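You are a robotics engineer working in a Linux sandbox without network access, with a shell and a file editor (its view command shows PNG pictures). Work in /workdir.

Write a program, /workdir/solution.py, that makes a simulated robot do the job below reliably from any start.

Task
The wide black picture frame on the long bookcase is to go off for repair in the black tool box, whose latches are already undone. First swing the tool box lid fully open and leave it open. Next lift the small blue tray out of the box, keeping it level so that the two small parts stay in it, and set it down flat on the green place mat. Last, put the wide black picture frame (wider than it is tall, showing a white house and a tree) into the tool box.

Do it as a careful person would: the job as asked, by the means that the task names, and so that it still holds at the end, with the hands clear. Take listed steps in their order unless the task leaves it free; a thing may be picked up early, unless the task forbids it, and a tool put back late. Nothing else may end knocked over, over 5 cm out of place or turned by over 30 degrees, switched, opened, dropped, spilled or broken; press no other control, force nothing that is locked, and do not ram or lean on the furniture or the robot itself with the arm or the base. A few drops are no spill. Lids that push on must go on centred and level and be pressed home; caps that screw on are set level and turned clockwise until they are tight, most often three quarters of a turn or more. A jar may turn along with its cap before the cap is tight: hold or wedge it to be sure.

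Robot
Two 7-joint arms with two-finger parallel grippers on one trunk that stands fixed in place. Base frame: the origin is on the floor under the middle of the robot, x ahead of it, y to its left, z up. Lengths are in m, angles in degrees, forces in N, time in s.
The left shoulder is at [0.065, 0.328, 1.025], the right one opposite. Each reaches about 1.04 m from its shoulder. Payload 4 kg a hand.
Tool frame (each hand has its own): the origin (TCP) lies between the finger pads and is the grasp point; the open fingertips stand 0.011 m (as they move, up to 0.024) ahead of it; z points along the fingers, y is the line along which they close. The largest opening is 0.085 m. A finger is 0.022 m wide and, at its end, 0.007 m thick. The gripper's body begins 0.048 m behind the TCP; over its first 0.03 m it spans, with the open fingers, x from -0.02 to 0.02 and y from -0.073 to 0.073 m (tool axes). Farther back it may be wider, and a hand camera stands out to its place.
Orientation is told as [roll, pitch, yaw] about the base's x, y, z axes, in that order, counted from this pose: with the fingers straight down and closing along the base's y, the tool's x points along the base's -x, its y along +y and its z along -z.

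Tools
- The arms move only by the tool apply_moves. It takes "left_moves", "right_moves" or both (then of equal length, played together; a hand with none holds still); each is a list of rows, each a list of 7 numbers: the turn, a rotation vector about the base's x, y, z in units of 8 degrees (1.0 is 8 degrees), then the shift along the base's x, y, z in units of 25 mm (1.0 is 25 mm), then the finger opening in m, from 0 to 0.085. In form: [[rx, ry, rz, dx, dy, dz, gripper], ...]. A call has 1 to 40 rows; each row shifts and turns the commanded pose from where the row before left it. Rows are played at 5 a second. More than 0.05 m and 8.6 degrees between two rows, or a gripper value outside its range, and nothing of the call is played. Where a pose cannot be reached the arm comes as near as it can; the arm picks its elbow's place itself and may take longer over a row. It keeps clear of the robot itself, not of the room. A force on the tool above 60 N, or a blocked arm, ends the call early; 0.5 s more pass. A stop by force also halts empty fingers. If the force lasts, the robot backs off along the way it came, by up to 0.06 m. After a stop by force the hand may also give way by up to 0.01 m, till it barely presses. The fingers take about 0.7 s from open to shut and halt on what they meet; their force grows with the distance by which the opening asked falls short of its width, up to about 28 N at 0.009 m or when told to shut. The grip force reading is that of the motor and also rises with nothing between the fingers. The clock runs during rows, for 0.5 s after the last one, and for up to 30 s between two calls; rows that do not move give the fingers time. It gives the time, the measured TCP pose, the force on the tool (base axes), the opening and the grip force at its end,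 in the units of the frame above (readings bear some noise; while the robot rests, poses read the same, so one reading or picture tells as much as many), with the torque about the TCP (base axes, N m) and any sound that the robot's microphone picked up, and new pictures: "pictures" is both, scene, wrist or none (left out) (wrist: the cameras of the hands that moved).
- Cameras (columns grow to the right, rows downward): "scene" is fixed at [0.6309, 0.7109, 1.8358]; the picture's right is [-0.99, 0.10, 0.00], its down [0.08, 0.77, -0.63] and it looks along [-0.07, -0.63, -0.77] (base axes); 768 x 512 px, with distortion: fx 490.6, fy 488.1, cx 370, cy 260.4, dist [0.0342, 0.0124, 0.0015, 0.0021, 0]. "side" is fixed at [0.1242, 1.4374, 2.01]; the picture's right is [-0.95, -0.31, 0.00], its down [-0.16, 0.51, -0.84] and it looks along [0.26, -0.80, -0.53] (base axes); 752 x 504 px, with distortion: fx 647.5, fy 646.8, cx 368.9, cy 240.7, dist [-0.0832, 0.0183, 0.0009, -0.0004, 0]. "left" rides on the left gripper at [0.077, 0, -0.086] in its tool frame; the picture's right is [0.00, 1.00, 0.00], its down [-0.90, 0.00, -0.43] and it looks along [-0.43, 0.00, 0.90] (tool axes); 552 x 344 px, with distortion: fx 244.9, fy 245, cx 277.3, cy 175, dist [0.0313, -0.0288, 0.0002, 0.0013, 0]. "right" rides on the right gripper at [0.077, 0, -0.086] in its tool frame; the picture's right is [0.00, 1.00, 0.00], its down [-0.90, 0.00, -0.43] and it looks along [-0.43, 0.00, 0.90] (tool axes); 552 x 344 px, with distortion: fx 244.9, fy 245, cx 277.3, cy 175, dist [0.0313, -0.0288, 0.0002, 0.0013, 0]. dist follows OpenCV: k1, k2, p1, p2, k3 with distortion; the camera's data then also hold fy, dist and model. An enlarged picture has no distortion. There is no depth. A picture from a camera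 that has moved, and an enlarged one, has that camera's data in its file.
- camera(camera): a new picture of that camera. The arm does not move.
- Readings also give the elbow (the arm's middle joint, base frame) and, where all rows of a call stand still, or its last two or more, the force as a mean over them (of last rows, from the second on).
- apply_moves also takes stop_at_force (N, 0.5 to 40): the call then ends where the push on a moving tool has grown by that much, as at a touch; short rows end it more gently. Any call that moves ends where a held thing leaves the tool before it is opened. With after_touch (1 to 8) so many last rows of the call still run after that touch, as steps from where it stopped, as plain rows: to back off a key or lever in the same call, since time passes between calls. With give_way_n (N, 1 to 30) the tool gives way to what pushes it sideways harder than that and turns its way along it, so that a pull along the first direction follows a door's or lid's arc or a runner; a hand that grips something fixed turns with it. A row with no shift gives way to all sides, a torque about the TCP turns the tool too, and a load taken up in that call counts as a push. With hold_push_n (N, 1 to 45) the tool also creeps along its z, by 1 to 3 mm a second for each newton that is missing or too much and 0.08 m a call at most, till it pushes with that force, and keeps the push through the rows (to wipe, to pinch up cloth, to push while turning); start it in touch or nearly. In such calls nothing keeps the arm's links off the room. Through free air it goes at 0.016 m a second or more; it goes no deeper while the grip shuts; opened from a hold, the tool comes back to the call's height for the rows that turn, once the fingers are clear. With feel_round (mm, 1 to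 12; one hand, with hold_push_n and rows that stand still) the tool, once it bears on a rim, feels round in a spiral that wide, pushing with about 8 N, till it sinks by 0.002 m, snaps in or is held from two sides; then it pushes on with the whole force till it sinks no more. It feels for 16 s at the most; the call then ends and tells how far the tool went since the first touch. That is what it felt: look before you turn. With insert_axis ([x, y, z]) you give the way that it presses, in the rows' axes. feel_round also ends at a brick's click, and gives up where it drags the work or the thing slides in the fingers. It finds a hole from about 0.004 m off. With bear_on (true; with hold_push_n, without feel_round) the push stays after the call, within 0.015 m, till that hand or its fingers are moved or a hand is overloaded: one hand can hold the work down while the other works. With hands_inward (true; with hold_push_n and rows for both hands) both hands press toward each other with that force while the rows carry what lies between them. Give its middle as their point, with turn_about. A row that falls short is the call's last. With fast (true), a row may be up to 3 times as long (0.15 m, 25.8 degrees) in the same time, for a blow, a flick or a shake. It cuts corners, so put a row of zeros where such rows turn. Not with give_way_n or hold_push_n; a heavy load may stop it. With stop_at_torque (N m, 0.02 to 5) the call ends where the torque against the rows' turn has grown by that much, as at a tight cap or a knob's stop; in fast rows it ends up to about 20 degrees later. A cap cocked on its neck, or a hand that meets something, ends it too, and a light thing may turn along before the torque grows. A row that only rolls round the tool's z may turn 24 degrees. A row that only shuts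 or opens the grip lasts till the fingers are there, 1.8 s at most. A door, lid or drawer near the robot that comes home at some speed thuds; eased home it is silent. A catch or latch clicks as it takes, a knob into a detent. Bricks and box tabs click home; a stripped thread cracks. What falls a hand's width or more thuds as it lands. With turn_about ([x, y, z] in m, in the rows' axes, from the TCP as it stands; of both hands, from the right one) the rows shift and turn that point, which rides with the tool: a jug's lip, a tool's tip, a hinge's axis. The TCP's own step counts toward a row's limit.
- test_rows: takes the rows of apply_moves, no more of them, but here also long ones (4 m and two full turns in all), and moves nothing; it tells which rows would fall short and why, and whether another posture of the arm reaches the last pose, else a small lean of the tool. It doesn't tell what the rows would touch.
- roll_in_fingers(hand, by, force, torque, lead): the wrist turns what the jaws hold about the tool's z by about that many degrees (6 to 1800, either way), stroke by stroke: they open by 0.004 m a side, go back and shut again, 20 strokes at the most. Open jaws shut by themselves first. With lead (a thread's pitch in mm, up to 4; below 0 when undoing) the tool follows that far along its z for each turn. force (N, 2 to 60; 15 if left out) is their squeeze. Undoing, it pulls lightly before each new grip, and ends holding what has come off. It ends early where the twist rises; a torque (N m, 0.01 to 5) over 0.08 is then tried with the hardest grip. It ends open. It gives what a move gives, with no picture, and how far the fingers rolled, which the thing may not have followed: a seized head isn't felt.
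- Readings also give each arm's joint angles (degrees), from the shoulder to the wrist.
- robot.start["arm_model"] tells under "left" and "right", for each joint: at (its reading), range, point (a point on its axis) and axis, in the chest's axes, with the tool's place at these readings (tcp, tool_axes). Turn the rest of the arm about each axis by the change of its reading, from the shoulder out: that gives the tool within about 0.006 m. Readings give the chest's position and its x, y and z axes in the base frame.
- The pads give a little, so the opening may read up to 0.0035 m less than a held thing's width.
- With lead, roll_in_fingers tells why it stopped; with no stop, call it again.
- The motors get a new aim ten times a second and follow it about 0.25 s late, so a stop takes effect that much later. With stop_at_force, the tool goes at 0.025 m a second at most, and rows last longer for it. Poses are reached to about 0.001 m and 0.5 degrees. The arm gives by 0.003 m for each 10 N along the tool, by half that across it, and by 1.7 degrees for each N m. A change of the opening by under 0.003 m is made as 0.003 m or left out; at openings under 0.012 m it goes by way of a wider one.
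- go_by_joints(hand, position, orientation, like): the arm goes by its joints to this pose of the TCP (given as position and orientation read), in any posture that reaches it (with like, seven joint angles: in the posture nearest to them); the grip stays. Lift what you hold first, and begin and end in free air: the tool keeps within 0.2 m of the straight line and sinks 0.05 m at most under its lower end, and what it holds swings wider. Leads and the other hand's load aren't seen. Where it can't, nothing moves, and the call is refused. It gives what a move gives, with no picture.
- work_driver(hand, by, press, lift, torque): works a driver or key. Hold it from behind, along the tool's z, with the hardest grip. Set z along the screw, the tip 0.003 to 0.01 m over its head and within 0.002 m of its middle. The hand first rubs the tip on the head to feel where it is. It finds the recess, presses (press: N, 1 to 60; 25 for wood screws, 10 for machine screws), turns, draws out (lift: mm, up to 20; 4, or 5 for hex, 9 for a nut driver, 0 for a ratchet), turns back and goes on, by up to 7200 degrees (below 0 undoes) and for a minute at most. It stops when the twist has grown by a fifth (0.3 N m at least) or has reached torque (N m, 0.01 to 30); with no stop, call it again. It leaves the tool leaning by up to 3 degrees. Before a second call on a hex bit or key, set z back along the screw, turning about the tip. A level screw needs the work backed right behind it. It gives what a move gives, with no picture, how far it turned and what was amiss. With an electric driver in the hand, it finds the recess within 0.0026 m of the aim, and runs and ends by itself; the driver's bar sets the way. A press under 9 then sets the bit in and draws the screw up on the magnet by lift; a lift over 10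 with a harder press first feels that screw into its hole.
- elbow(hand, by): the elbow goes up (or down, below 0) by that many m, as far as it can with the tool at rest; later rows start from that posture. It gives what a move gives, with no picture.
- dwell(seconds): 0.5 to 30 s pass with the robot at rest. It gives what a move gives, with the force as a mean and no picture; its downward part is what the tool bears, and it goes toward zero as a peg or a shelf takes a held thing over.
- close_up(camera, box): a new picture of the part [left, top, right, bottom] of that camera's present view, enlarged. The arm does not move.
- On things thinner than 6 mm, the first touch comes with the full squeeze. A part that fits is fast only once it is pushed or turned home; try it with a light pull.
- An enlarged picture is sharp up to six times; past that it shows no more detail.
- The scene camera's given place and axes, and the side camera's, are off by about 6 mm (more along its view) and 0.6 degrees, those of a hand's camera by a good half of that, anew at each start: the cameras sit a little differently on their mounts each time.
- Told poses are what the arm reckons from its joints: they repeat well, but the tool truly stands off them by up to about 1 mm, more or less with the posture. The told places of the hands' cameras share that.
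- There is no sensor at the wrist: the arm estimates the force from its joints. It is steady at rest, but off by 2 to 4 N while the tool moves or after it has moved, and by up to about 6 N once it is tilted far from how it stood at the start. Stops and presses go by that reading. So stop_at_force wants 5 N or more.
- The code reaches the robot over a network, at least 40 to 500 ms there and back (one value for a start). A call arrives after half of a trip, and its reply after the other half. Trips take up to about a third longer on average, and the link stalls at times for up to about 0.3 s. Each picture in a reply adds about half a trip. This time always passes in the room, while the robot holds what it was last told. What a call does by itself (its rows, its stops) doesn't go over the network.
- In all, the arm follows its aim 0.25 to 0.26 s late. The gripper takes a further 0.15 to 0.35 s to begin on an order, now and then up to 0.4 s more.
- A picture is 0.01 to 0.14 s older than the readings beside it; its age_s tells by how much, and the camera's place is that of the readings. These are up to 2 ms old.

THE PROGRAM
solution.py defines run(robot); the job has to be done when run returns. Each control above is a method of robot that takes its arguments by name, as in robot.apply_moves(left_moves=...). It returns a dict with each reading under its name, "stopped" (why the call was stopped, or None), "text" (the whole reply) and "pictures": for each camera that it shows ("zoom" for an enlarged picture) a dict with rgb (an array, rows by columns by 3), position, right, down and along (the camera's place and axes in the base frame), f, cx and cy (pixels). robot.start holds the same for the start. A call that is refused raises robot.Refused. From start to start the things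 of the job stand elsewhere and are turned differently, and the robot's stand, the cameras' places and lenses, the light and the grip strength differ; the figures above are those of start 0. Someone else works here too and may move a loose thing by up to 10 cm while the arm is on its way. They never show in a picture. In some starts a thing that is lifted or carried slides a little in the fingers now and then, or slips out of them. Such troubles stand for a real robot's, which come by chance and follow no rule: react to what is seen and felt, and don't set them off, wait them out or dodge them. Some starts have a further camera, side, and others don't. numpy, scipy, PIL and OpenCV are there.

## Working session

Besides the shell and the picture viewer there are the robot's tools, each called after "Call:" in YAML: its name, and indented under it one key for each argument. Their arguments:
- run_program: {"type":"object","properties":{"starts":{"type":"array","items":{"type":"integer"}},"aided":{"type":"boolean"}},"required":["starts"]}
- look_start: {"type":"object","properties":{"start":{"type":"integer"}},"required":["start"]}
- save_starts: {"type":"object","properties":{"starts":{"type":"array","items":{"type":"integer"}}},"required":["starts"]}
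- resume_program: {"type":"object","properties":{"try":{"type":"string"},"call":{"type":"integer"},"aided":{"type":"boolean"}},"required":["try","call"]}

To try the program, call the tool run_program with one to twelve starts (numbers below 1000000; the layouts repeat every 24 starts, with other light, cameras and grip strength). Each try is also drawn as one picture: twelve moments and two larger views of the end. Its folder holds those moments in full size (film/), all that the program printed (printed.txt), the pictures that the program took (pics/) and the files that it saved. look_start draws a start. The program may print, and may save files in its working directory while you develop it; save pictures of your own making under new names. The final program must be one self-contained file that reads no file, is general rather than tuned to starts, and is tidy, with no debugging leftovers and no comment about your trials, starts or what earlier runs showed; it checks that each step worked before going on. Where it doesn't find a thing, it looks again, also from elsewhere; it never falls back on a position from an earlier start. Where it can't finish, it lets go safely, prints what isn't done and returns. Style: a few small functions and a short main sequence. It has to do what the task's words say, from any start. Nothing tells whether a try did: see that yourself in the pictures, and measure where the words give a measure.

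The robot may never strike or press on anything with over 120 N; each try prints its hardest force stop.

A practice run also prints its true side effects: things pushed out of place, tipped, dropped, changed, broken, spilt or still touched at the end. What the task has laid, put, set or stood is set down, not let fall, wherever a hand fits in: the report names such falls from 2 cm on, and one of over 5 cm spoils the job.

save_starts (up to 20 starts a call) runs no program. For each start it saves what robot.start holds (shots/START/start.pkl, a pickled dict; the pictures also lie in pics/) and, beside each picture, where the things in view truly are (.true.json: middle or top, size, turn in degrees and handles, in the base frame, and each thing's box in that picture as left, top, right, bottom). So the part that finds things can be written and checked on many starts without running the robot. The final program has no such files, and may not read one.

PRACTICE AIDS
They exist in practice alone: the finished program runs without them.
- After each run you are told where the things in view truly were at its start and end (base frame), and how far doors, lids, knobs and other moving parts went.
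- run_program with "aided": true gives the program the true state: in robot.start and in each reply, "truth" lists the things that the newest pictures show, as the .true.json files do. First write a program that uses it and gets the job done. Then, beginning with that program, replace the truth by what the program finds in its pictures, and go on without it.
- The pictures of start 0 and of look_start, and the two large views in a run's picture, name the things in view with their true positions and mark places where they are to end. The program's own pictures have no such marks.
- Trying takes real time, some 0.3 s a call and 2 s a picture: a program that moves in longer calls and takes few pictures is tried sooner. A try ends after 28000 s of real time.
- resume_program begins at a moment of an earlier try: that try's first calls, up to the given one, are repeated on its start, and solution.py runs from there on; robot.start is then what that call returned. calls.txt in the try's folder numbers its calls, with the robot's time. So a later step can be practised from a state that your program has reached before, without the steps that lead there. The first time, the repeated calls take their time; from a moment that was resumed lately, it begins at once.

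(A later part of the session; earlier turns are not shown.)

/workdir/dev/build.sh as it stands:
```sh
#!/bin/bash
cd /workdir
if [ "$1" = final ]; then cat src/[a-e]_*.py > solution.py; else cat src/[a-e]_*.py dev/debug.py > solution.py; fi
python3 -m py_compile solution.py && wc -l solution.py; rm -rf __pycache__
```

```bash
cd /workdir && cut -c1-200 runs/021_start9/log.txt; dev/build.sh
```

```text
  #1 look [('tool box ', [0.799, 0.057, 1.153], 100.0), ('label dis', [0.629, 0.387, 0.943], 0), ('picture f', [0.765, -0.36, 0.946], 102)]
 * cell box at [635.  61. 930.] yaw -0.6 ERR [2. 2. 0. 0.]
  #5 r t220 n6 p[ 657.2 -423.  1216.6] o[ 23  28 -76] F[-1.6  2.3  1.1] op55.1 q[140 -49 109  24  20 106  98]   
  #6 r t224 n14 p[ 410.6 -385.5 1259.7] o[  0  52 171] F[0.3 3.5 1. ] op55.1 q[  1 -28   4 108   8  48  -8]   
  #7 r t225 n1 p[ 410.8 -385.2 1259.6] o[  0  52 171] F[0.8 3.4 1. ] op85.3 q[  1 -28   4 108   8  48  -8]   
  #8 r t226 n0 p[ 415.2 -331.7 1259.8] o[  0  52 180] F[-1.3  0.7  0.2] op85.3 q[  0 -28   0 108   0  48   0]   
  #9 look [('tool box ', [0.799, 0.057, 1.153], 100.0), ('label dis', [0.629, 0.387, 0.943], 0), ('picture f', [0.765, -0.36, 0.946], 102)]
 * lid 100.0 100.0
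 * frame at [ 708. -367.  961.] yaw 92.4 ERR [ 1.4 -5.1  0.   0.4] match 0.43 13.2s
  #17 r t245 n1 p[ 414.1 -351.4 1259.5] o[ -1  52 177] F[-0.4  3.6  2. ] op85.3 q[ -1 -28   2 109   1  48   0]   
  #18 test right hand would fall short: row 7, 8 (row 7: joint 6, 7 at its end (1 is at the shoulder); short by 0.047 m and 1.0 degrees; another posture of the a
  #19 test right hand would fall short: row 7, 8 (row 7: joint 6, 7 at its end (1 is at the shoulder); short by 0.076 m and 1.0 degrees; another posture of the a
  #20 test right hand would fall short: row 7, 8 (row 7: joint 6, 7 at its end (1 is at the shoulder); short by 0.074 m and 0.0 degrees; another posture of the a
  #21 test right hand would fall short: row 7, 8 (row 7: joint 6, 7 at its end (1 is at the shoulder); short by 0.108 m and 1.0 degrees; another posture of the a
  #23 r t249 n9 p[ 701.8 -367.4 1051.4] o[   0   25 -177] F[-0.2  3.3 -0.3] op75.1 q[-1 29  7 72 -9 54 12]   
  #24 look [('tool box ', [0.799, 0.057, 1.153], 100.0), ('label dis', [0.629, 0.387, 0.943], 0), ('picture f', [0.765, -0.36, 0.946], 102)]
 * confirm frame at [ 702. -366.  961.] yaw 92.4 ERR [-5.1 -4.2  0.   0.4] match 0.99 moved 7 mm 0 deg
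  #29 r t259 n24 p[ 711.1 -364.4 1053.4] o[  0 -15   2] F[-0.2  1.4  0.5] op75.1 q[-17  41 -31  53  21  76 175]   
  #30 r t263 n8 p[ 733.5 -365.6  967.5] o[  0 -15   2] F[-0.4  2.2  1.7] op75.1 q[-17  46 -30  58  23  65 173] {'stop_at_force': 12.0}  
  #31 look [('tool box ', [0.799, 0.057, 1.153], 100.0), ('label dis', [0.629, 0.387, 0.943], 0), ('picture f', [0.765, -0.36, 0.946], 102)]
 * confirm frame at [ 692. -360.  961.] yaw 92.7 ERR [-15.    1.7   0.    0.7] match 0.91 moved 11 mm 0 deg
  #32 r t264 n1 p[ 734.4 -365.2  968.5] o[  0 -15   2] F[-1.   2.9  0.6] op75.1 q[-16  47 -30  57  23  66 173]   
  #33 r t266 n3 p[ 734.2 -365.3  968.9] o[  0 -15   3] F[-1.5  2.1  4. ] op51.3 q[-16  47 -30  58  23  66 173] {'pictures': 'wrist'}  
      held [('picture f', [31.0, 1.0, -23.0], 102)]
  #34 r t274 n36 p[ 598.2    2.  1122.3] o[  0 -15  -1] F[ 0.   2.4 -2.8] op51.3 q[ 26  41 -31  39  32  93 135] {'pictures': 'wrist'}  
      held [('picture f', [32.0, 0.0, -22.0], 101)]
  #35 r t280 n11 p[ 598.3    0.9 1003.5] o[  0 -15  -1] F[-0.1  2.7 -0.4] op51.3 q[ 21  41 -31  62  32  72 128] {'stop_at_force': 5.0, 'pictures': 'wrist'}  
      held [('picture f', [31.0, -1.0, -27.0], 105)]
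  #36 r t284 n20 p[598.1   1.  977.3] o[  0 -15  -1] F[ 0.1  1.2 -1.3] op51.3 q[ 21  42 -31  66  33  68 126] {'stop_at_force': 5.0, 'pictures': 'wrist'} stopped in row 16 (right hand): the force on th
      held [('picture f', [31.0, 0.0, -25.0], 103)]
  #37 r t285 n7 p[598.6   1.4 976.9] o[  0 -15  -1] F[-1.2  0.2  0.3] op51.3 q[ 21  42 -31  65  33  68 126] {'stop_at_force': 5.0, 'pictures': 'wrist'} stopped in row 3 (right hand): the force on the 
      held [('picture f', [31.0, -0.0, -25.0], 103)]
  #38 r t287 n3 p[598.5   0.6 977.1] o[  0 -15   0] F[-1.   1.5  0.4] op75.1 q[ 21  42 -31  65  32  69 127]   
True
  #39 r t290 n12 p[ 583.5    1.1 1106.9] o[  0 -15   0] F[-0.1  1.1 -0.9] op75.1 q[ 24  38 -32  47  30  88 133]   
  #40 r t295 n21 p[ 359.6 -140.  1260. ] o[   0   52 -148] F[ 0.5  2.9 -0.5] op75.1 q[-23 -32 -18 108 -43  63  42]   
  #41 r t296 n1 p[ 359.4 -139.6 1260.1] o[   0   52 -148] F[ 0.8  2.9 -0.4] op85.3 q[-23 -33 -18 108 -43  62  42]   
  #42 r t299 n0 p[ 414.9 -331.6 1260.7] o[   0   52 -180] F[-0.9  3.3 -0.7] op85.3 q[  0 -28   1 108  -1  48   1]   
1006 solution.py
```

View /workdir/runs/021_start9/film.png

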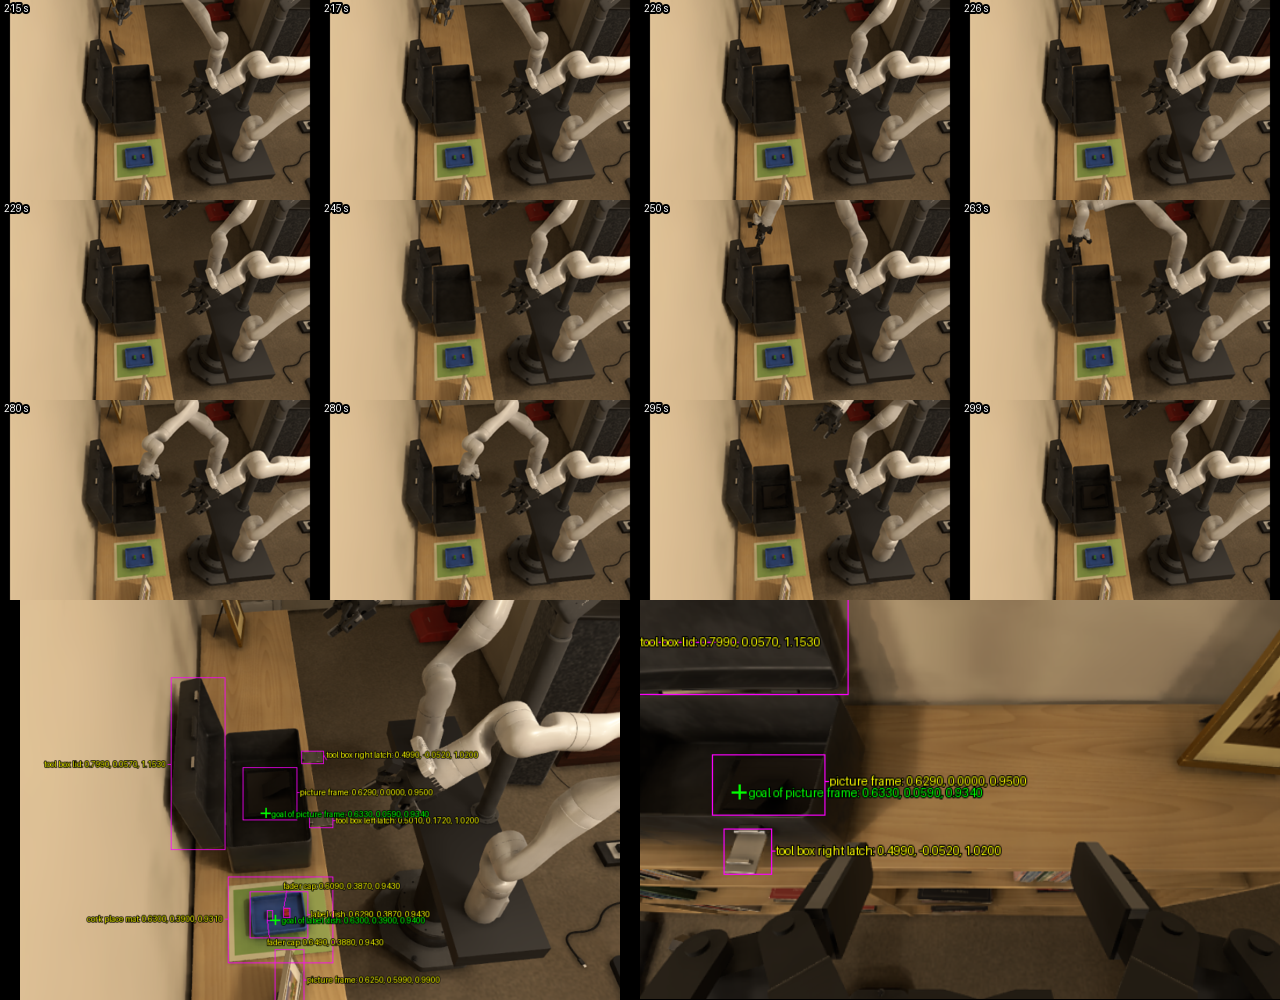

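Call:
run_program:
  starts: [119,104,101,108,112,105,103,98,99,107,110,116]
  aided: true

```text
start 119: the program ran to its end; ended at 236 s after 118 calls; force stops 0; side effects: none; picture: runs/022_start119/film.png
truly, at the start (base frame, m): tool box lid middle [0.677, 0.06, 1.095], turned to -0.0 degrees (shut 0.0, open 100.0); cork place mat middle [0.68, 0.39, 0.931], turned -90.0 degrees; picture frame middle [0.728, -0.413, 1.002], turned -63.0 degrees; tool box left latch middle [0.547, 0.172, 1.02], turned to 90.0 degrees (shut 0.0, open 90.0); tool box right latch middle [0.547, -0.052, 1.02], turned to 90.0 degrees (shut 0.0, open 90.0); disc case middle [0.628, 0.341, 0.812], turned -90.0 degrees; disc case middle [0.627, 0.377, 0.812], turned -90.0 degrees; disc case middle [0.629, 0.305, 0.812], turned -90.0 degrees; disc case middle [0.632, 0.317, 0.812], turned -90.0 degrees; disc case middle [0.633, 0.353, 0.812], turned -90.0 degrees; disc case middle [0.631, 0.293, 0.812], turned -90.0 degrees; disc case middle [0.636, 0.329, 0.812], turned -90.0 degrees; disc case middle [0.635, 0.365, 0.812], turned -90.0 degrees; disc case middle [0.629, 0.269, 0.812], turned -90.0 degrees; disc case middle [0.63, 0.401, 0.812], turned -90.0 degrees; disc case middle [0.628, 0.257, 0.812], turned -90.0 degrees
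truly, at the end (base frame, m): tool box lid middle [0.849, 0.054, 1.153], turned to 100.0 degrees (shut 0.0, open 100.0); label dish middle [0.678, 0.394, 0.943], turned -14.0 degrees; cork place mat middle [0.68, 0.39, 0.931], turned -90.0 degrees; picture frame middle [0.68, 0.003, 1.006], turned 68.0 degrees; gig box top [0.684, 0.06, 0.934], turned -92.0 degrees; tool box left latch middle [0.555, 0.177, 1.02], turned to 90.0 degrees (shut 0.0, open 90.0); tool box right latch middle [0.547, -0.047, 1.02], turned to 90.0 degrees (shut 0.0, open 90.0); fader cap middle [0.658, 0.399, 0.943], turned -14.0 degrees; fader cap middle [0.697, 0.389, 0.943], turned -14.0 degrees
truly, parts that move: tool box lid turns from 0 (shut) to 100 (open) degrees: -0 at the start, -0 to 100 on the way, 100 at the end; tool box left latch turns from 0 (shut) to 90 (open) degrees: 90 at the start, 90 to 90 on the way, 90 at the end; tool box right latch turns from 0 (shut) to 90 (open) degrees: 90 at the start, 90 to 90 on the way, 90 at the end
Done.

start 104: the program ran to its end; ended at 295 s after 156 calls; force stops 0; side effects: none; picture: runs/022_start104/film.png
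truly, at the start (base frame, m): tool box lid middle [0.727, 0.06, 1.095], turned to -0.0 degrees (shut 0.0, open 100.0); cork place mat middle [0.73, 0.39, 0.931], turned -90.0 degrees; picture frame middle [0.746, -0.253, 1.002], turned 138.0 degrees; tool box left latch middle [0.597, 0.172, 1.02], turned to 90.0 degrees (shut 0.0, open 90.0); tool box right latch middle [0.597, -0.052, 1.02], turned to 90.0 degrees (shut 0.0, open 90.0); disc case middle [0.678, 0.341, 0.812], turned -90.0 degrees; disc case middle [0.677, 0.377, 0.812], turned -90.0 degrees; disc case middle [0.679, 0.305, 0.812], turned -90.0 degrees; disc case middle [0.682, 0.317, 0.812], turned -90.0 degrees; disc case middle [0.681, 0.293, 0.812], turned -90.0 degrees; disc case middle [0.683, 0.353, 0.812], turned -90.0 degrees; disc case middle [0.679, 0.269, 0.812], turned -90.0 degrees; disc case middle [0.686, 0.329, 0.812], turned -90.0 degrees; disc case middle [0.685, 0.365, 0.812], turned -90.0 degrees; disc case middle [0.68, 0.401, 0.812], turned -90.0 degrees; disc case middle [0.678, 0.257, 0.812], turned -90.0 degrees
truly, at the end (base frame, m): tool box lid middle [0.898, 0.057, 1.153], turned to 100.0 degrees (shut 0.0, open 100.0); label dish middle [0.73, 0.391, 0.943], turned -30.0 degrees; cork place mat middle [0.73, 0.39, 0.931], turned -90.0 degrees; picture frame middle [0.731, 0.002, 1.006], turned -120.0 degrees; gig box top [0.732, 0.058, 0.934], turned -90.0 degrees; tool box left latch middle [0.6, 0.17, 1.02], turned to 90.0 degrees (shut 0.0, open 90.0); tool box right latch middle [0.599, -0.054, 1.02], turned to 90.0 degrees (shut 0.0, open 90.0); fader cap middle [0.709, 0.402, 0.943], turned -32.0 degrees
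truly, parts that move: tool box lid turns from 0 (shut) to 100 (open) degrees: -0 at the start, -0 to 100 on the way, 100 at the end; tool box left latch turns from 0 (shut) to 90 (open) degrees: 90 at the start, 90 to 90 on the way, 90 at the end; tool box right latch turns from 0 (shut) to 90 (open) degrees: 90 at the start, 90 to 90 on the way, 90 at the end
move_tray: the left hand did not get there (out of reach)
Done.

start 101: the program ran to its end; ended at 248 s after 116 calls; force stops 0; side effects: none; picture: runs/022_start101/film.png
truly, at the start (base frame, m): tool box lid middle [0.677, 0.01, 1.095], turned to -0.0 degrees (shut 0.0, open 100.0); cork place mat middle [0.759, 0.337, 0.931], turned 97.0 degrees; picture frame middle [0.679, -0.373, 1.002], turned -134.0 degrees; tool box left latch middle [0.547, 0.122, 1.02], turned to 90.0 degrees (shut 0.0, open 90.0); tool box right latch middle [0.547, -0.102, 1.02], turned to 90.0 degrees (shut 0.0, open 90.0); picture frame middle [0.675, 0.549, 0.99], turned -104.0 degrees; disc case middle [0.627, 0.327, 0.812], turned -90.0 degrees; disc case middle [0.63, 0.351, 0.812], turned -90.0 degrees; disc case middle [0.628, 0.291, 0.812], turned -90.0 degrees; disc case middle [0.635, 0.339, 0.812], turned -90.0 degrees; disc case middle [0.633, 0.303, 0.812], turned -90.0 degrees; disc case middle [0.635, 0.315, 0.812], turned -90.0 degrees; disc case middle [0.632, 0.267, 0.812], turned -90.0 degrees; disc case middle [0.636, 0.279, 0.812], turned -90.0 degrees; disc case middle [0.629, 0.255, 0.812], turned -90.0 degrees; disc case middle [0.631, 0.243, 0.812], turned -90.0 degrees
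truly, at the end (base frame, m): tool box lid middle [0.847, 0.008, 1.153], turned to 100.0 degrees (shut 0.0, open 100.0); label dish middle [0.774, 0.335, 0.943], turned -128.0 degrees; cork place mat middle [0.759, 0.337, 0.931], turned 97.0 degrees; picture frame middle [0.679, -0.051, 1.006], turned -121.0 degrees; gig box top [0.682, 0.008, 0.934], turned -90.0 degrees; tool box left latch middle [0.549, 0.121, 1.02], turned to 90.0 degrees (shut 0.0, open 90.0); tool box right latch middle [0.548, -0.103, 1.02], turned to 90.0 degrees (shut 0.0, open 90.0); picture frame middle [0.675, 0.549, 0.99], turned -104.0 degrees
truly, parts that move: tool box lid turns from 0 (shut) to 100 (open) degrees: -0 at the start, -0 to 100 on the way, 100 at the end; tool box left latch turns from 0 (shut) to 90 (open) degrees: 90 at the start, 90 to 90 on the way, 90 at the end; tool box right latch turns from 0 (shut) to 90 (open) degrees: 90 at the start, 90 to 90 on the way, 90 at the end
Done.

start 108: the program ran to its end; ended at 261 s after 121 calls; force stops 0; side effects: none; picture: runs/022_start108/film.png
truly, at the start (base frame, m): tool box lid middle [0.677, 0.01, 1.095], turned to -0.0 degrees (shut 0.0, open 100.0); cork place mat middle [0.68, 0.34, 0.931], turned -90.0 degrees; picture frame middle [0.822, -0.373, 1.002], turned 107.0 degrees; tool box left latch middle [0.547, 0.122, 1.02], turned to 90.0 degrees (shut 0.0, open 90.0); tool box right latch middle [0.547, -0.102, 1.02], turned to 90.0 degrees (shut 0.0, open 90.0); picture frame middle [0.675, 0.549, 0.99], turned -104.0 degrees; disc case middle [0.627, 0.327, 0.812], turned -90.0 degrees; disc case middle [0.63, 0.351, 0.812], turned -90.0 degrees; disc case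 middle [0.628, 0.291, 0.812], turned -90.0 degrees; disc case middle [0.635, 0.339, 0.812], turned -90.0 degrees; disc case middle [0.633, 0.303, 0.812], turned -90.0 degrees; disc case middle [0.635, 0.315, 0.812], turned -90.0 degrees; disc case middle [0.632, 0.267, 0.812], turned -90.0 degrees; disc case middle [0.636, 0.279, 0.812], turned -90.0 degrees; disc case middle [0.629, 0.255, 0.812], turned -90.0 degrees; disc case middle [0.631, 0.243, 0.812], turned -90.0 degrees
truly, at the end (base frame, m): tool box lid middle [0.847, 0.01, 1.153], turned to 100.0 degrees (shut 0.0, open 100.0); label dish middle [0.679, 0.338, 0.943], turned -15.0 degrees; cork place mat middle [0.68, 0.34, 0.931], turned -90.0 degrees; picture frame middle [0.682, -0.049, 1.006], turned -120.0 degrees; gig box top [0.681, 0.01, 0.934], turned -90.0 degrees; tool box left latch middle [0.548, 0.122, 1.02], turned to 90.0 degrees (shut 0.0, open 90.0); tool box right latch middle [0.549, -0.102, 1.02], turned to 90.0 degrees (shut 0.0, open 90.0); fader cap middle [0.659, 0.343, 0.943], turned -15.0 degrees; fader cap middle [0.698, 0.333, 0.943], turned -14.0 degrees; picture frame middle [0.675, 0.549, 0.99], turned -104.0 degrees
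truly, parts that move: tool box lid turns from 0 (shut) to 100 (open) degrees: -0 at the start, -0 to 100 on the way, 100 at the end; tool box left latch turns from 0 (shut) to 90 (open) degrees: 90 at the start, 90 to 90 on the way, 90 at the end; tool box right latch turns from 0 (shut) to 90 (open) degrees: 90 at the start, 90 to 90 on the way, 90 at the end
Done.

start 112: the program ran to its end; ended at 494 s after 223 calls; force stops 0; side effects: frame was dropped, not set down; picture frame was let fall 16 cm into its place; picture: runs/022_start112/film.png
truly, at the start (base frame, m): tool box lid middle [0.677, 0.01, 1.095], turned to -0.0 degrees (shut 0.0, open 100.0); cork place mat middle [0.68, 0.34, 0.931], turned -90.0 degrees; picture frame middle [0.804, -0.291, 1.002], turned 122.0 degrees; tool box left latch middle [0.547, 0.122, 1.02], turned to 90.0 degrees (shut 0.0, open 90.0); tool box right latch middle [0.547, -0.102, 1.02], turned to 90.0 degrees (shut 0.0, open 90.0); picture frame middle [0.675, 0.549, 0.99], turned -104.0 degrees; disc case middle [0.627, 0.327, 0.812], turned -90.0 degrees; disc case middle [0.63, 0.351, 0.812], turned -90.0 degrees; disc case middle [0.628, 0.291, 0.812], turned -90.0 degrees; disc case middle [0.635, 0.339, 0.812], turned -90.0 degrees; disc case middle [0.633, 0.303, 0.812], turned -90.0 degrees; disc case middle [0.635, 0.315, 0.812], turned -90.0 degrees; disc case middle [0.632, 0.267, 0.812], turned -90.0 degrees; disc case middle [0.636, 0.279, 0.812], turned -90.0 degrees; disc case middle [0.629, 0.255, 0.812], turned -90.0 degrees; disc case middle [0.631, 0.243, 0.812], turned -90.0 degrees
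truly, at the end (base frame, m): tool box lid middle [0.847, 0.009, 1.153], turned to 100.0 degrees (shut 0.0, open 100.0); label dish middle [0.677, 0.328, 0.943], turned -14.0 degrees; cork place mat middle [0.68, 0.34, 0.931], turned -90.0 degrees; picture frame middle [0.668, -0.027, 0.95], turned -86.0 degrees; gig box top [0.682, 0.008, 0.934], turned -90.0 degrees; tool box left latch middle [0.548, 0.12, 1.02], turned to 90.0 degrees (shut 0.0, open 90.0); tool box right latch middle [0.549, -0.104, 1.02], turned to 90.0 degrees (shut 0.0, open 90.0); fader cap middle [0.657, 0.333, 0.943], turned -13.0 degrees; fader cap middle [0.696, 0.323, 0.943], turned -13.0 degrees; picture frame middle [0.675, 0.549, 0.99], turned -104.0 degrees
truly, parts that move: tool box lid turns from 0 (shut) to 100 (open) degrees: -0 at the start, -0 to 100 on the way, 100 at the end; tool box left latch turns from 0 (shut) to 90 (open) degrees: 90 at the start, 90 to 90 on the way, 90 at the end; tool box right latch turns from 0 (shut) to 90 (open) degrees: 90 at the start, 90 to 90 on the way, 90 at the end
stow_frame: the frame is not where it was
stow_frame: the frame slipped out
stow_frame: the frame was not found
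stow_frame: the frame was not found
stow_frame: the frame was not found
Not done: put the frame in the box

start 105: the program ran to its end; ended at 248 s after 121 calls; force stops 0; side effects: none; picture: runs/022_start105/film.png
truly, at the start (base frame, m): tool box lid middle [0.627, 0.06, 1.095], turned to -0.0 degrees (shut 0.0, open 100.0); cork place mat middle [0.63, 0.39, 0.931], turned -90.0 degrees; picture frame middle [0.738, -0.389, 1.002], turned 94.0 degrees; tool box left latch middle [0.497, 0.172, 1.02], turned to 90.0 degrees (shut 0.0, open 90.0); tool box right latch middle [0.497, -0.052, 1.02], turned to 90.0 degrees (shut 0.0, open 90.0); disc case middle [0.578, 0.341, 0.812], turned -90.0 degrees; disc case middle [0.577, 0.377, 0.812], turned -90.0 degrees; disc case middle [0.579, 0.305, 0.812], turned -90.0 degrees; disc case middle [0.582, 0.317, 0.812], turned -90.0 degrees; disc case middle [0.583, 0.353, 0.812], turned -90.0 degrees; disc case middle [0.581, 0.293, 0.812], turned -90.0 degrees; disc case middle [0.586, 0.329, 0.812], turned -90.0 degrees; disc case middle [0.585, 0.365, 0.812], turned -90.0 degrees; disc case middle [0.579, 0.269, 0.812], turned -90.0 degrees; disc case middle [0.58, 0.401, 0.812], turned -90.0 degrees; disc case middle [0.585, 0.389, 0.812], turned -90.0 degrees
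truly, at the end (base frame, m): tool box lid middle [0.8, 0.06, 1.153], turned to 100.0 degrees (shut 0.0, open 100.0); label dish middle [0.627, 0.392, 0.943], turned 0.0 degrees; cork place mat middle [0.63, 0.39, 0.931], turned -90.0 degrees; picture frame middle [0.625, -0.003, 1.006], turned -121.0 degrees; gig box top [0.634, 0.062, 0.934], turned -91.0 degrees; tool box left latch middle [0.503, 0.175, 1.02], turned to 90.0 degrees (shut 0.0, open 90.0); fader cap middle [0.607, 0.392, 0.943], turned 0.0 degrees; tool box right latch middle [0.5, -0.049, 1.02], turned to 90.0 degrees (shut 0.0, open 90.0); fader cap middle [0.647, 0.392, 0.943], turned 0.0 degrees; picture frame middle [0.625, 0.599, 0.99], turned -104.0 degrees; tool box middle [0.632, 0.062, 0.994], turned -91.0 degrees
truly, parts that move: tool box lid turns from 0 (shut) to 100 (open) degrees: -0 at the start, -0 to 100 on the way, 100 at the end; tool box left latch turns from 0 (shut) to 90 (open) degrees: 90 at the start, 90 to 90 on the way, 90 at the end; tool box right latch turns from 0 (shut) to 90 (open) degrees: 90 at the start, 90 to 90 on the way, 90 at the end
Done.

start 103: the program ran to its end; ended at 350 s after 187 calls; force stops 0; side effects: none; picture: runs/022_start103/film.png
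truly, at the start (base frame, m): tool box lid middle [0.627, 0.01, 1.095], turned to -0.0 degrees (shut 0.0, open 100.0); cork place mat middle [0.63, 0.34, 0.931], turned -90.0 degrees; picture frame middle [0.543, -0.389, 1.002], turned 102.0 degrees; tool box left latch middle [0.497, 0.122, 1.02], turned to 90.0 degrees (shut 0.0, open 90.0); tool box right latch middle [0.497, -0.102, 1.02], turned to 90.0 degrees (shut 0.0, open 90.0); picture frame middle [0.625, 0.549, 0.99], turned -104.0 degrees; disc case middle [0.577, 0.327, 0.812], turned -90.0 degrees; disc case middle [0.58, 0.351, 0.812], turned -90.0 degrees; disc case middle [0.578, 0.291, 0.812], turned -90.0 degrees; disc case middle [0.585, 0.339, 0.812], turned -90.0 degrees; disc case middle [0.585, 0.315, 0.812], turned -90.0 degrees; disc case middle [0.583, 0.303, 0.812], turned -90.0 degrees; disc case middle [0.586, 0.279, 0.812], turned -90.0 degrees; disc case middle [0.582, 0.267, 0.812], turned -90.0 degrees; disc case middle [0.579, 0.255, 0.812], turned -90.0 degrees; disc case middle [0.581, 0.243, 0.812], turned -90.0 degrees
truly, at the end (base frame, m): tool box lid middle [0.797, 0.01, 1.153], turned to 100.0 degrees (shut 0.0, open 100.0); label dish middle [0.629, 0.336, 0.943], turned -1.0 degrees; cork place mat middle [0.63, 0.34, 0.931], turned -90.0 degrees; picture frame middle [0.543, -0.389, 1.002], turned 102.0 degrees; gig box top [0.631, 0.009, 0.934], turned -89.0 degrees; tool box left latch middle [0.497, 0.119, 1.02], turned to 90.0 degrees (shut 0.0, open 90.0); tool box right latch middle [0.499, -0.105, 1.02], turned to 90.0 degrees (shut 0.0, open 90.0); fader cap middle [0.61, 0.336, 0.943], turned -1.0 degrees; fader cap middle [0.649, 0.336, 0.943],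 turned -1.0 degrees; picture frame middle [0.625, 0.549, 0.99], turned -104.0 degrees
truly, parts that move: tool box lid turns from 0 (shut) to 100 (open) degrees: -0 at the start, -0 to 100 on the way, 100 at the end; tool box left latch turns from 0 (shut) to 90 (open) degrees: 90 at the start, 90 to 90 on the way, 90 at the end; tool box right latch turns from 0 (shut) to 90 (open) degrees: 90 at the start, 90 to 90 on the way, 90 at the end
stow_frame: the frame is not where it was
stow_frame: the frame is not where it was
stow_frame: the frame is not where it was
stow_frame: the frame is not where it was
stow_frame: the frame is not where it was
Not done: put the frame in the box

start 98: the program ran to its end; ended at 266 s after 116 calls; force stops 0; side effects: none; picture: runs/022_start98/film.png
truly, at the start (base frame, m): tool box lid middle [0.677, 0.01, 1.095], turned to -0.0 degrees (shut 0.0, open 100.0); cork place mat middle [0.68, 0.34, 0.931], turned -90.0 degrees; picture frame middle [0.727, -0.39, 1.002], turned -24.0 degrees; tool box left latch middle [0.547, 0.122, 1.02], turned to 90.0 degrees (shut 0.0, open 90.0); tool box right latch middle [0.547, -0.102, 1.02], turned to 90.0 degrees (shut 0.0, open 90.0); picture frame middle [0.675, 0.549, 0.99], turned -104.0 degrees; disc case middle [0.627, 0.327, 0.812], turned -90.0 degrees; disc case middle [0.63, 0.351, 0.812], turned -90.0 degrees; disc case middle [0.628, 0.291, 0.812], turned -90.0 degrees; disc case middle [0.635, 0.339, 0.812], turned -90.0 degrees; disc case middle [0.633, 0.303, 0.812], turned -90.0 degrees; disc case middle [0.635, 0.315, 0.812], turned -90.0 degrees; disc case middle [0.632, 0.267, 0.812], turned -90.0 degrees; disc case middle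 [0.636, 0.279, 0.812], turned -90.0 degrees; disc case middle [0.629, 0.255, 0.812], turned -90.0 degrees; disc case middle [0.631, 0.243, 0.812], turned -90.0 degrees
truly, at the end (base frame, m): tool box lid middle [0.846, 0.01, 1.153], turned to 100.0 degrees (shut 0.0, open 100.0); label dish middle [0.677, 0.328, 0.943], turned -15.0 degrees; cork place mat middle [0.68, 0.34, 0.931], turned -90.0 degrees; picture frame middle [0.681, -0.052, 1.006], turned 70.0 degrees; gig box top [0.68, 0.01, 0.934], turned -90.0 degrees; tool box left latch middle [0.547, 0.122, 1.02], turned to 90.0 degrees (shut 0.0, open 90.0); tool box right latch middle [0.547, -0.102, 1.02], turned to 90.0 degrees (shut 0.0, open 90.0); fader cap middle [0.657, 0.334, 0.943], turned -16.0 degrees; fader cap middle [0.696, 0.323, 0.943], turned -15.0 degrees; picture frame middle [0.675, 0.549, 0.99], turned -104.0 degrees
truly, parts that move: tool box lid turns from 0 (shut) to 100 (open) degrees: -0 at the start, -0 to 100 on the way, 100 at the end; tool box left latch turns from 0 (shut) to 90 (open) degrees: 90 at the start, 90 to 90 on the way, 90 at the end; tool box right latch turns from 0 (shut) to 90 (open) degrees: 90 at the start, 90 to 90 on the way, 90 at the end
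Done.

start 99: the program ran to its end; ended at 248 s after 152 calls; force stops 0; side effects: cap part tipped; picture: runs/022_start99/film.png
truly, at the start (base frame, m): tool box lid middle [0.627, 0.01, 1.095], turned to -0.0 degrees (shut 0.0, open 100.0); cork place mat middle [0.63, 0.34, 0.931], turned -90.0 degrees; picture frame middle [0.608, -0.283, 1.002], turned 146.0 degrees; tool box left latch middle [0.497, 0.122, 1.02], turned to 90.0 degrees (shut 0.0, open 90.0); tool box right latch middle [0.497, -0.102, 1.02], turned to 90.0 degrees (shut 0.0, open 90.0); picture frame middle [0.625, 0.549, 0.99], turned -104.0 degrees; disc case middle [0.577, 0.327, 0.812], turned -90.0 degrees; disc case middle [0.58, 0.351, 0.812], turned -90.0 degrees; disc case middle [0.578, 0.291, 0.812], turned -90.0 degrees; disc case middle [0.585, 0.339, 0.812], turned -90.0 degrees; disc case middle [0.585, 0.315, 0.812], turned -90.0 degrees; disc case middle [0.583, 0.303, 0.812], turned -90.0 degrees; disc case middle [0.586, 0.279, 0.812], turned -90.0 degrees; disc case middle [0.582, 0.267, 0.812], turned -90.0 degrees; disc case middle [0.579, 0.255, 0.812], turned -90.0 degrees; disc case middle [0.581, 0.243, 0.812], turned -90.0 degrees
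truly, at the end (base frame, m): tool box lid middle [0.8, 0.01, 1.153], turned to 100.0 degrees (shut 0.0, open 100.0); label dish middle [0.631, 0.343, 0.943], turned 1.0 degrees; cork place mat middle [0.63, 0.34, 0.931], turned -90.0 degrees; picture frame middle [0.629, -0.023, 1.006], turned -121.0 degrees; gig box top [0.635, 0.009, 0.934], turned -90.0 degrees; tool box left latch middle [0.502, 0.121, 1.02], turned to 90.0 degrees (shut 0.0, open 90.0); tool box right latch middle [0.502, -0.103, 1.02], turned to 90.0 degrees (shut 0.0, open 90.0); fader cap middle [0.639, 0.37, 0.943], turned 174.0 degrees; picture frame middle [0.625, 0.549, 0.99], turned -104.0 degrees; fader cap middle [0.671, 0.314, 0.943], turned 26.0 degrees
truly, parts that move: tool box lid turns from 0 (shut) to 100 (open) degrees: -0 at the start, -0 to 100 on the way, 100 at the end; tool box left latch turns from 0 (shut) to 90 (open) degrees: 90 at the start, 90 to 90 on the way, 90 at the end; tool box right latch turns from 0 (shut) to 90 (open) degrees: 90 at the start, 90 to 90 on the way, 90 at the end
move_tray: the left hand did not get there (stopped in row 5 (left hand): the held thing left the tool; the commanded pose is now the measured one)
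Done.

start 107: the program ran to its end; ended at 231 s after 121 calls; force stops 0; side effects: none; picture: runs/022_start107/film.png
truly, at the start (base frame, m): tool box lid middle [0.627, 0.06, 1.095], turned to -0.0 degrees (shut 0.0, open 100.0); cork place mat middle [0.63, 0.39, 0.931], turned -90.0 degrees; picture frame middle [0.754, -0.288, 1.002], turned 152.0 degrees; tool box left latch middle [0.497, 0.172, 1.02], turned to 90.0 degrees (shut 0.0, open 90.0); tool box right latch middle [0.497, -0.052, 1.02], turned to 90.0 degrees (shut 0.0, open 90.0); disc case middle [0.578, 0.341, 0.812], turned -90.0 degrees; disc case middle [0.577, 0.377, 0.812], turned -90.0 degrees; disc case middle [0.579, 0.305, 0.812], turned -90.0 degrees; disc case middle [0.582, 0.317, 0.812], turned -90.0 degrees; disc case middle [0.583, 0.353, 0.812], turned -90.0 degrees; disc case middle [0.581, 0.293, 0.812], turned -90.0 degrees; disc case middle [0.586, 0.329, 0.812], turned -90.0 degrees; disc case middle [0.585, 0.365, 0.812], turned -90.0 degrees; disc case middle [0.579, 0.269, 0.812], turned -90.0 degrees; disc case middle [0.58, 0.401, 0.812], turned -90.0 degrees; disc case middle [0.585, 0.389, 0.812], turned -90.0 degrees
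truly, at the end (base frame, m): tool box lid middle [0.799, 0.062, 1.153], turned to 100.0 degrees (shut 0.0, open 100.0); label dish middle [0.628, 0.394, 0.943], turned -1.0 degrees; cork place mat middle [0.63, 0.39, 0.931], turned -90.0 degrees; picture frame middle [0.63, 0.006, 1.006], turned -121.0 degrees; gig box top [0.634, 0.064, 0.934], turned -91.0 degrees; tool box left latch middle [0.502, 0.177, 1.02], turned to 90.0 degrees (shut 0.0, open 90.0); fader cap middle [0.608, 0.394, 0.943], turned -1.0 degrees; tool box right latch middle [0.499, -0.047, 1.02], turned to 90.0 degrees (shut 0.0, open 90.0); fader cap middle [0.648, 0.393, 0.943], turned -1.0 degrees; picture frame middle [0.625, 0.599, 0.99], turned -104.0 degrees; tool box middle [0.632, 0.064, 0.994], turned -91.0 degrees
truly, parts that move: tool box lid turns from 0 (shut) to 100 (open) degrees: -0 at the start, -0 to 100 on the way, 100 at the end; tool box left latch turns from 0 (shut) to 90 (open) degrees: 90 at the start, 90 to 90 on the way, 90 at the end; tool box right latch turns from 0 (shut) to 90 (open) degrees: 90 at the start, 90 to 90 on the way, 90 at the end
Done.

start 110: the program ran to its end; ended at 303 s after 145 calls; force stops 0; side effects: none; picture: runs/022_start110/film.png
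truly, at the start (base frame, m): tool box lid middle [0.677, 0.01, 1.095], turned to -0.0 degrees (shut 0.0, open 100.0); cork place mat middle [0.68, 0.34, 0.931], turned -90.0 degrees; picture frame middle [0.683, -0.334, 1.002], turned -177.0 degrees; tool box left latch middle [0.547, 0.122, 1.02], turned to 90.0 degrees (shut 0.0, open 90.0); tool box right latch middle [0.547, -0.102, 1.02], turned to 90.0 degrees (shut 0.0, open 90.0); picture frame middle [0.675, 0.549, 0.99], turned -104.0 degrees; disc case middle [0.627, 0.327, 0.812], turned -90.0 degrees; disc case middle [0.63, 0.351, 0.812], turned -90.0 degrees; disc case middle [0.628, 0.291, 0.812], turned -90.0 degrees; disc case middle [0.635, 0.339, 0.812], turned -90.0 degrees; disc case middle [0.633, 0.303, 0.812], turned -90.0 degrees; disc case middle [0.635, 0.315, 0.812], turned -90.0 degrees; disc case middle [0.632, 0.267, 0.812], turned -90.0 degrees; disc case middle [0.636, 0.279, 0.812], turned -90.0 degrees; disc case middle [0.629, 0.255, 0.812], turned -90.0 degrees; disc case middle [0.631, 0.243, 0.812], turned -90.0 degrees
truly, at the end (base frame, m): tool box lid middle [0.847, 0.01, 1.153], turned to 100.0 degrees (shut 0.0, open 100.0); label dish middle [0.679, 0.347, 0.943], turned -13.0 degrees; cork place mat middle [0.68, 0.34, 0.931], turned -90.0 degrees; picture frame middle [0.681, -0.049, 1.006], turned -121.0 degrees; gig box top [0.681, 0.01, 0.934], turned -90.0 degrees; tool box left latch middle [0.549, 0.123, 1.02], turned to 90.0 degrees (shut 0.0, open 90.0); tool box right latch middle [0.548, -0.101, 1.02], turned to 90.0 degrees (shut 0.0, open 90.0); fader cap middle [0.659, 0.351, 0.943], turned -13.0 degrees; fader cap middle [0.698, 0.343, 0.943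], turned -13.0 degrees; picture frame middle [0.675, 0.549, 0.99], turned -104.0 degrees
truly, parts that move: tool box lid turns from 0 (shut) to 100 (open) degrees: -0 at the start, -0 to 100 on the way, 100 at the end; tool box left latch turns from 0 (shut) to 90 (open) degrees: 90 at the start, 90 to 90 on the way, 90 at the end; tool box right latch turns from 0 (shut) to 90 (open) degrees: 90 at the start, 90 to 90 on the way, 90 at the end
stow_frame: the right hand did not get there (stopped in row 5 (right hand): the held thing left the tool; the commanded pose is now the measured one)
Done.

start 116: the program ran to its end; ended at 215 s after 118 calls; force stops 0; side effects: none; picture: runs/022_start116/film.png
truly, at the start (base frame, m): tool box lid middle [0.486, -0.472, 1.095], turned to -0.0 degrees (shut 0.0, open 100.0); cork place mat middle [0.721, -0.24, 0.931], turned -135.0 degrees; picture frame middle [0.194, -0.833, 1.002], turned -47.0 degrees; tool box left latch middle [0.473, -0.301, 1.02], turned to 90.0 degrees (shut 0.0, open 90.0); tool box right latch middle [0.315, -0.459, 1.02], turned to 90.0 degrees (shut 0.0, open 90.0); tool box middle [0.486, -0.472, 0.994], turned -135.0 degrees; disc case middle [0.585, -0.308, 0.812], turned -135.0 degrees; disc case middle [0.591, -0.298, 0.812], turned -135.0 degrees; disc case middle [0.6, -0.289, 0.812], turned -135.0 degrees; disc case middle [0.614, -0.286, 0.812], turned -135.0 degrees; disc case middle [0.618, -0.274, 0.812], turned -135.0 degrees; disc case middle [0.626, -0.264, 0.812], turned -135.0 degrees; disc case middle [0.636, -0.258, 0.812], turned -135.0 degrees; disc case middle [0.647, -0.252, 0.812], turned -135.0 degrees; disc case middle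 [0.65, -0.238, 0.812], turned -135.0 degrees; disc case middle [0.663, -0.233, 0.812], turned -135.0 degrees
truly, at the end (base frame, m): tool box lid middle [0.605, -0.593, 1.153], turned to 100.0 degrees (shut 0.0, open 100.0); label dish middle [0.715, -0.241, 0.943], turned -46.0 degrees; cork place mat middle [0.721, -0.24, 0.931], turned -135.0 degrees; picture frame middle [0.506, -0.455, 1.006], turned 45.0 degrees; gig box top [0.487, -0.476, 0.934], turned -135.0 degrees; tool box left latch middle [0.471, -0.303, 1.02], turned to 90.0 degrees (shut 0.0, open 90.0); tool box right latch middle [0.314, -0.463, 1.02], turned to 90.0 degrees (shut 0.0, open 90.0); tool box middle [0.486, -0.475, 0.994], turned -135.0 degrees; fader cap middle [0.701, -0.226, 0.943], turned -47.0 degrees; fader cap middle [0.729, -0.255, 0.943], turned -46.0 degrees
truly, parts that move: tool box lid turns from 0 (shut) to 100 (open) degrees: -0 at the start, -0 to 100 on the way, 100 at the end; tool box left latch turns from 0 (shut) to 90 (open) degrees: 90 at the start, 90 to 90 on the way, 90 at the end; tool box right latch turns from 0 (shut) to 90 (open) degrees: 90 at the start, 90 to 90 on the way, 90 at the end
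Done.
```

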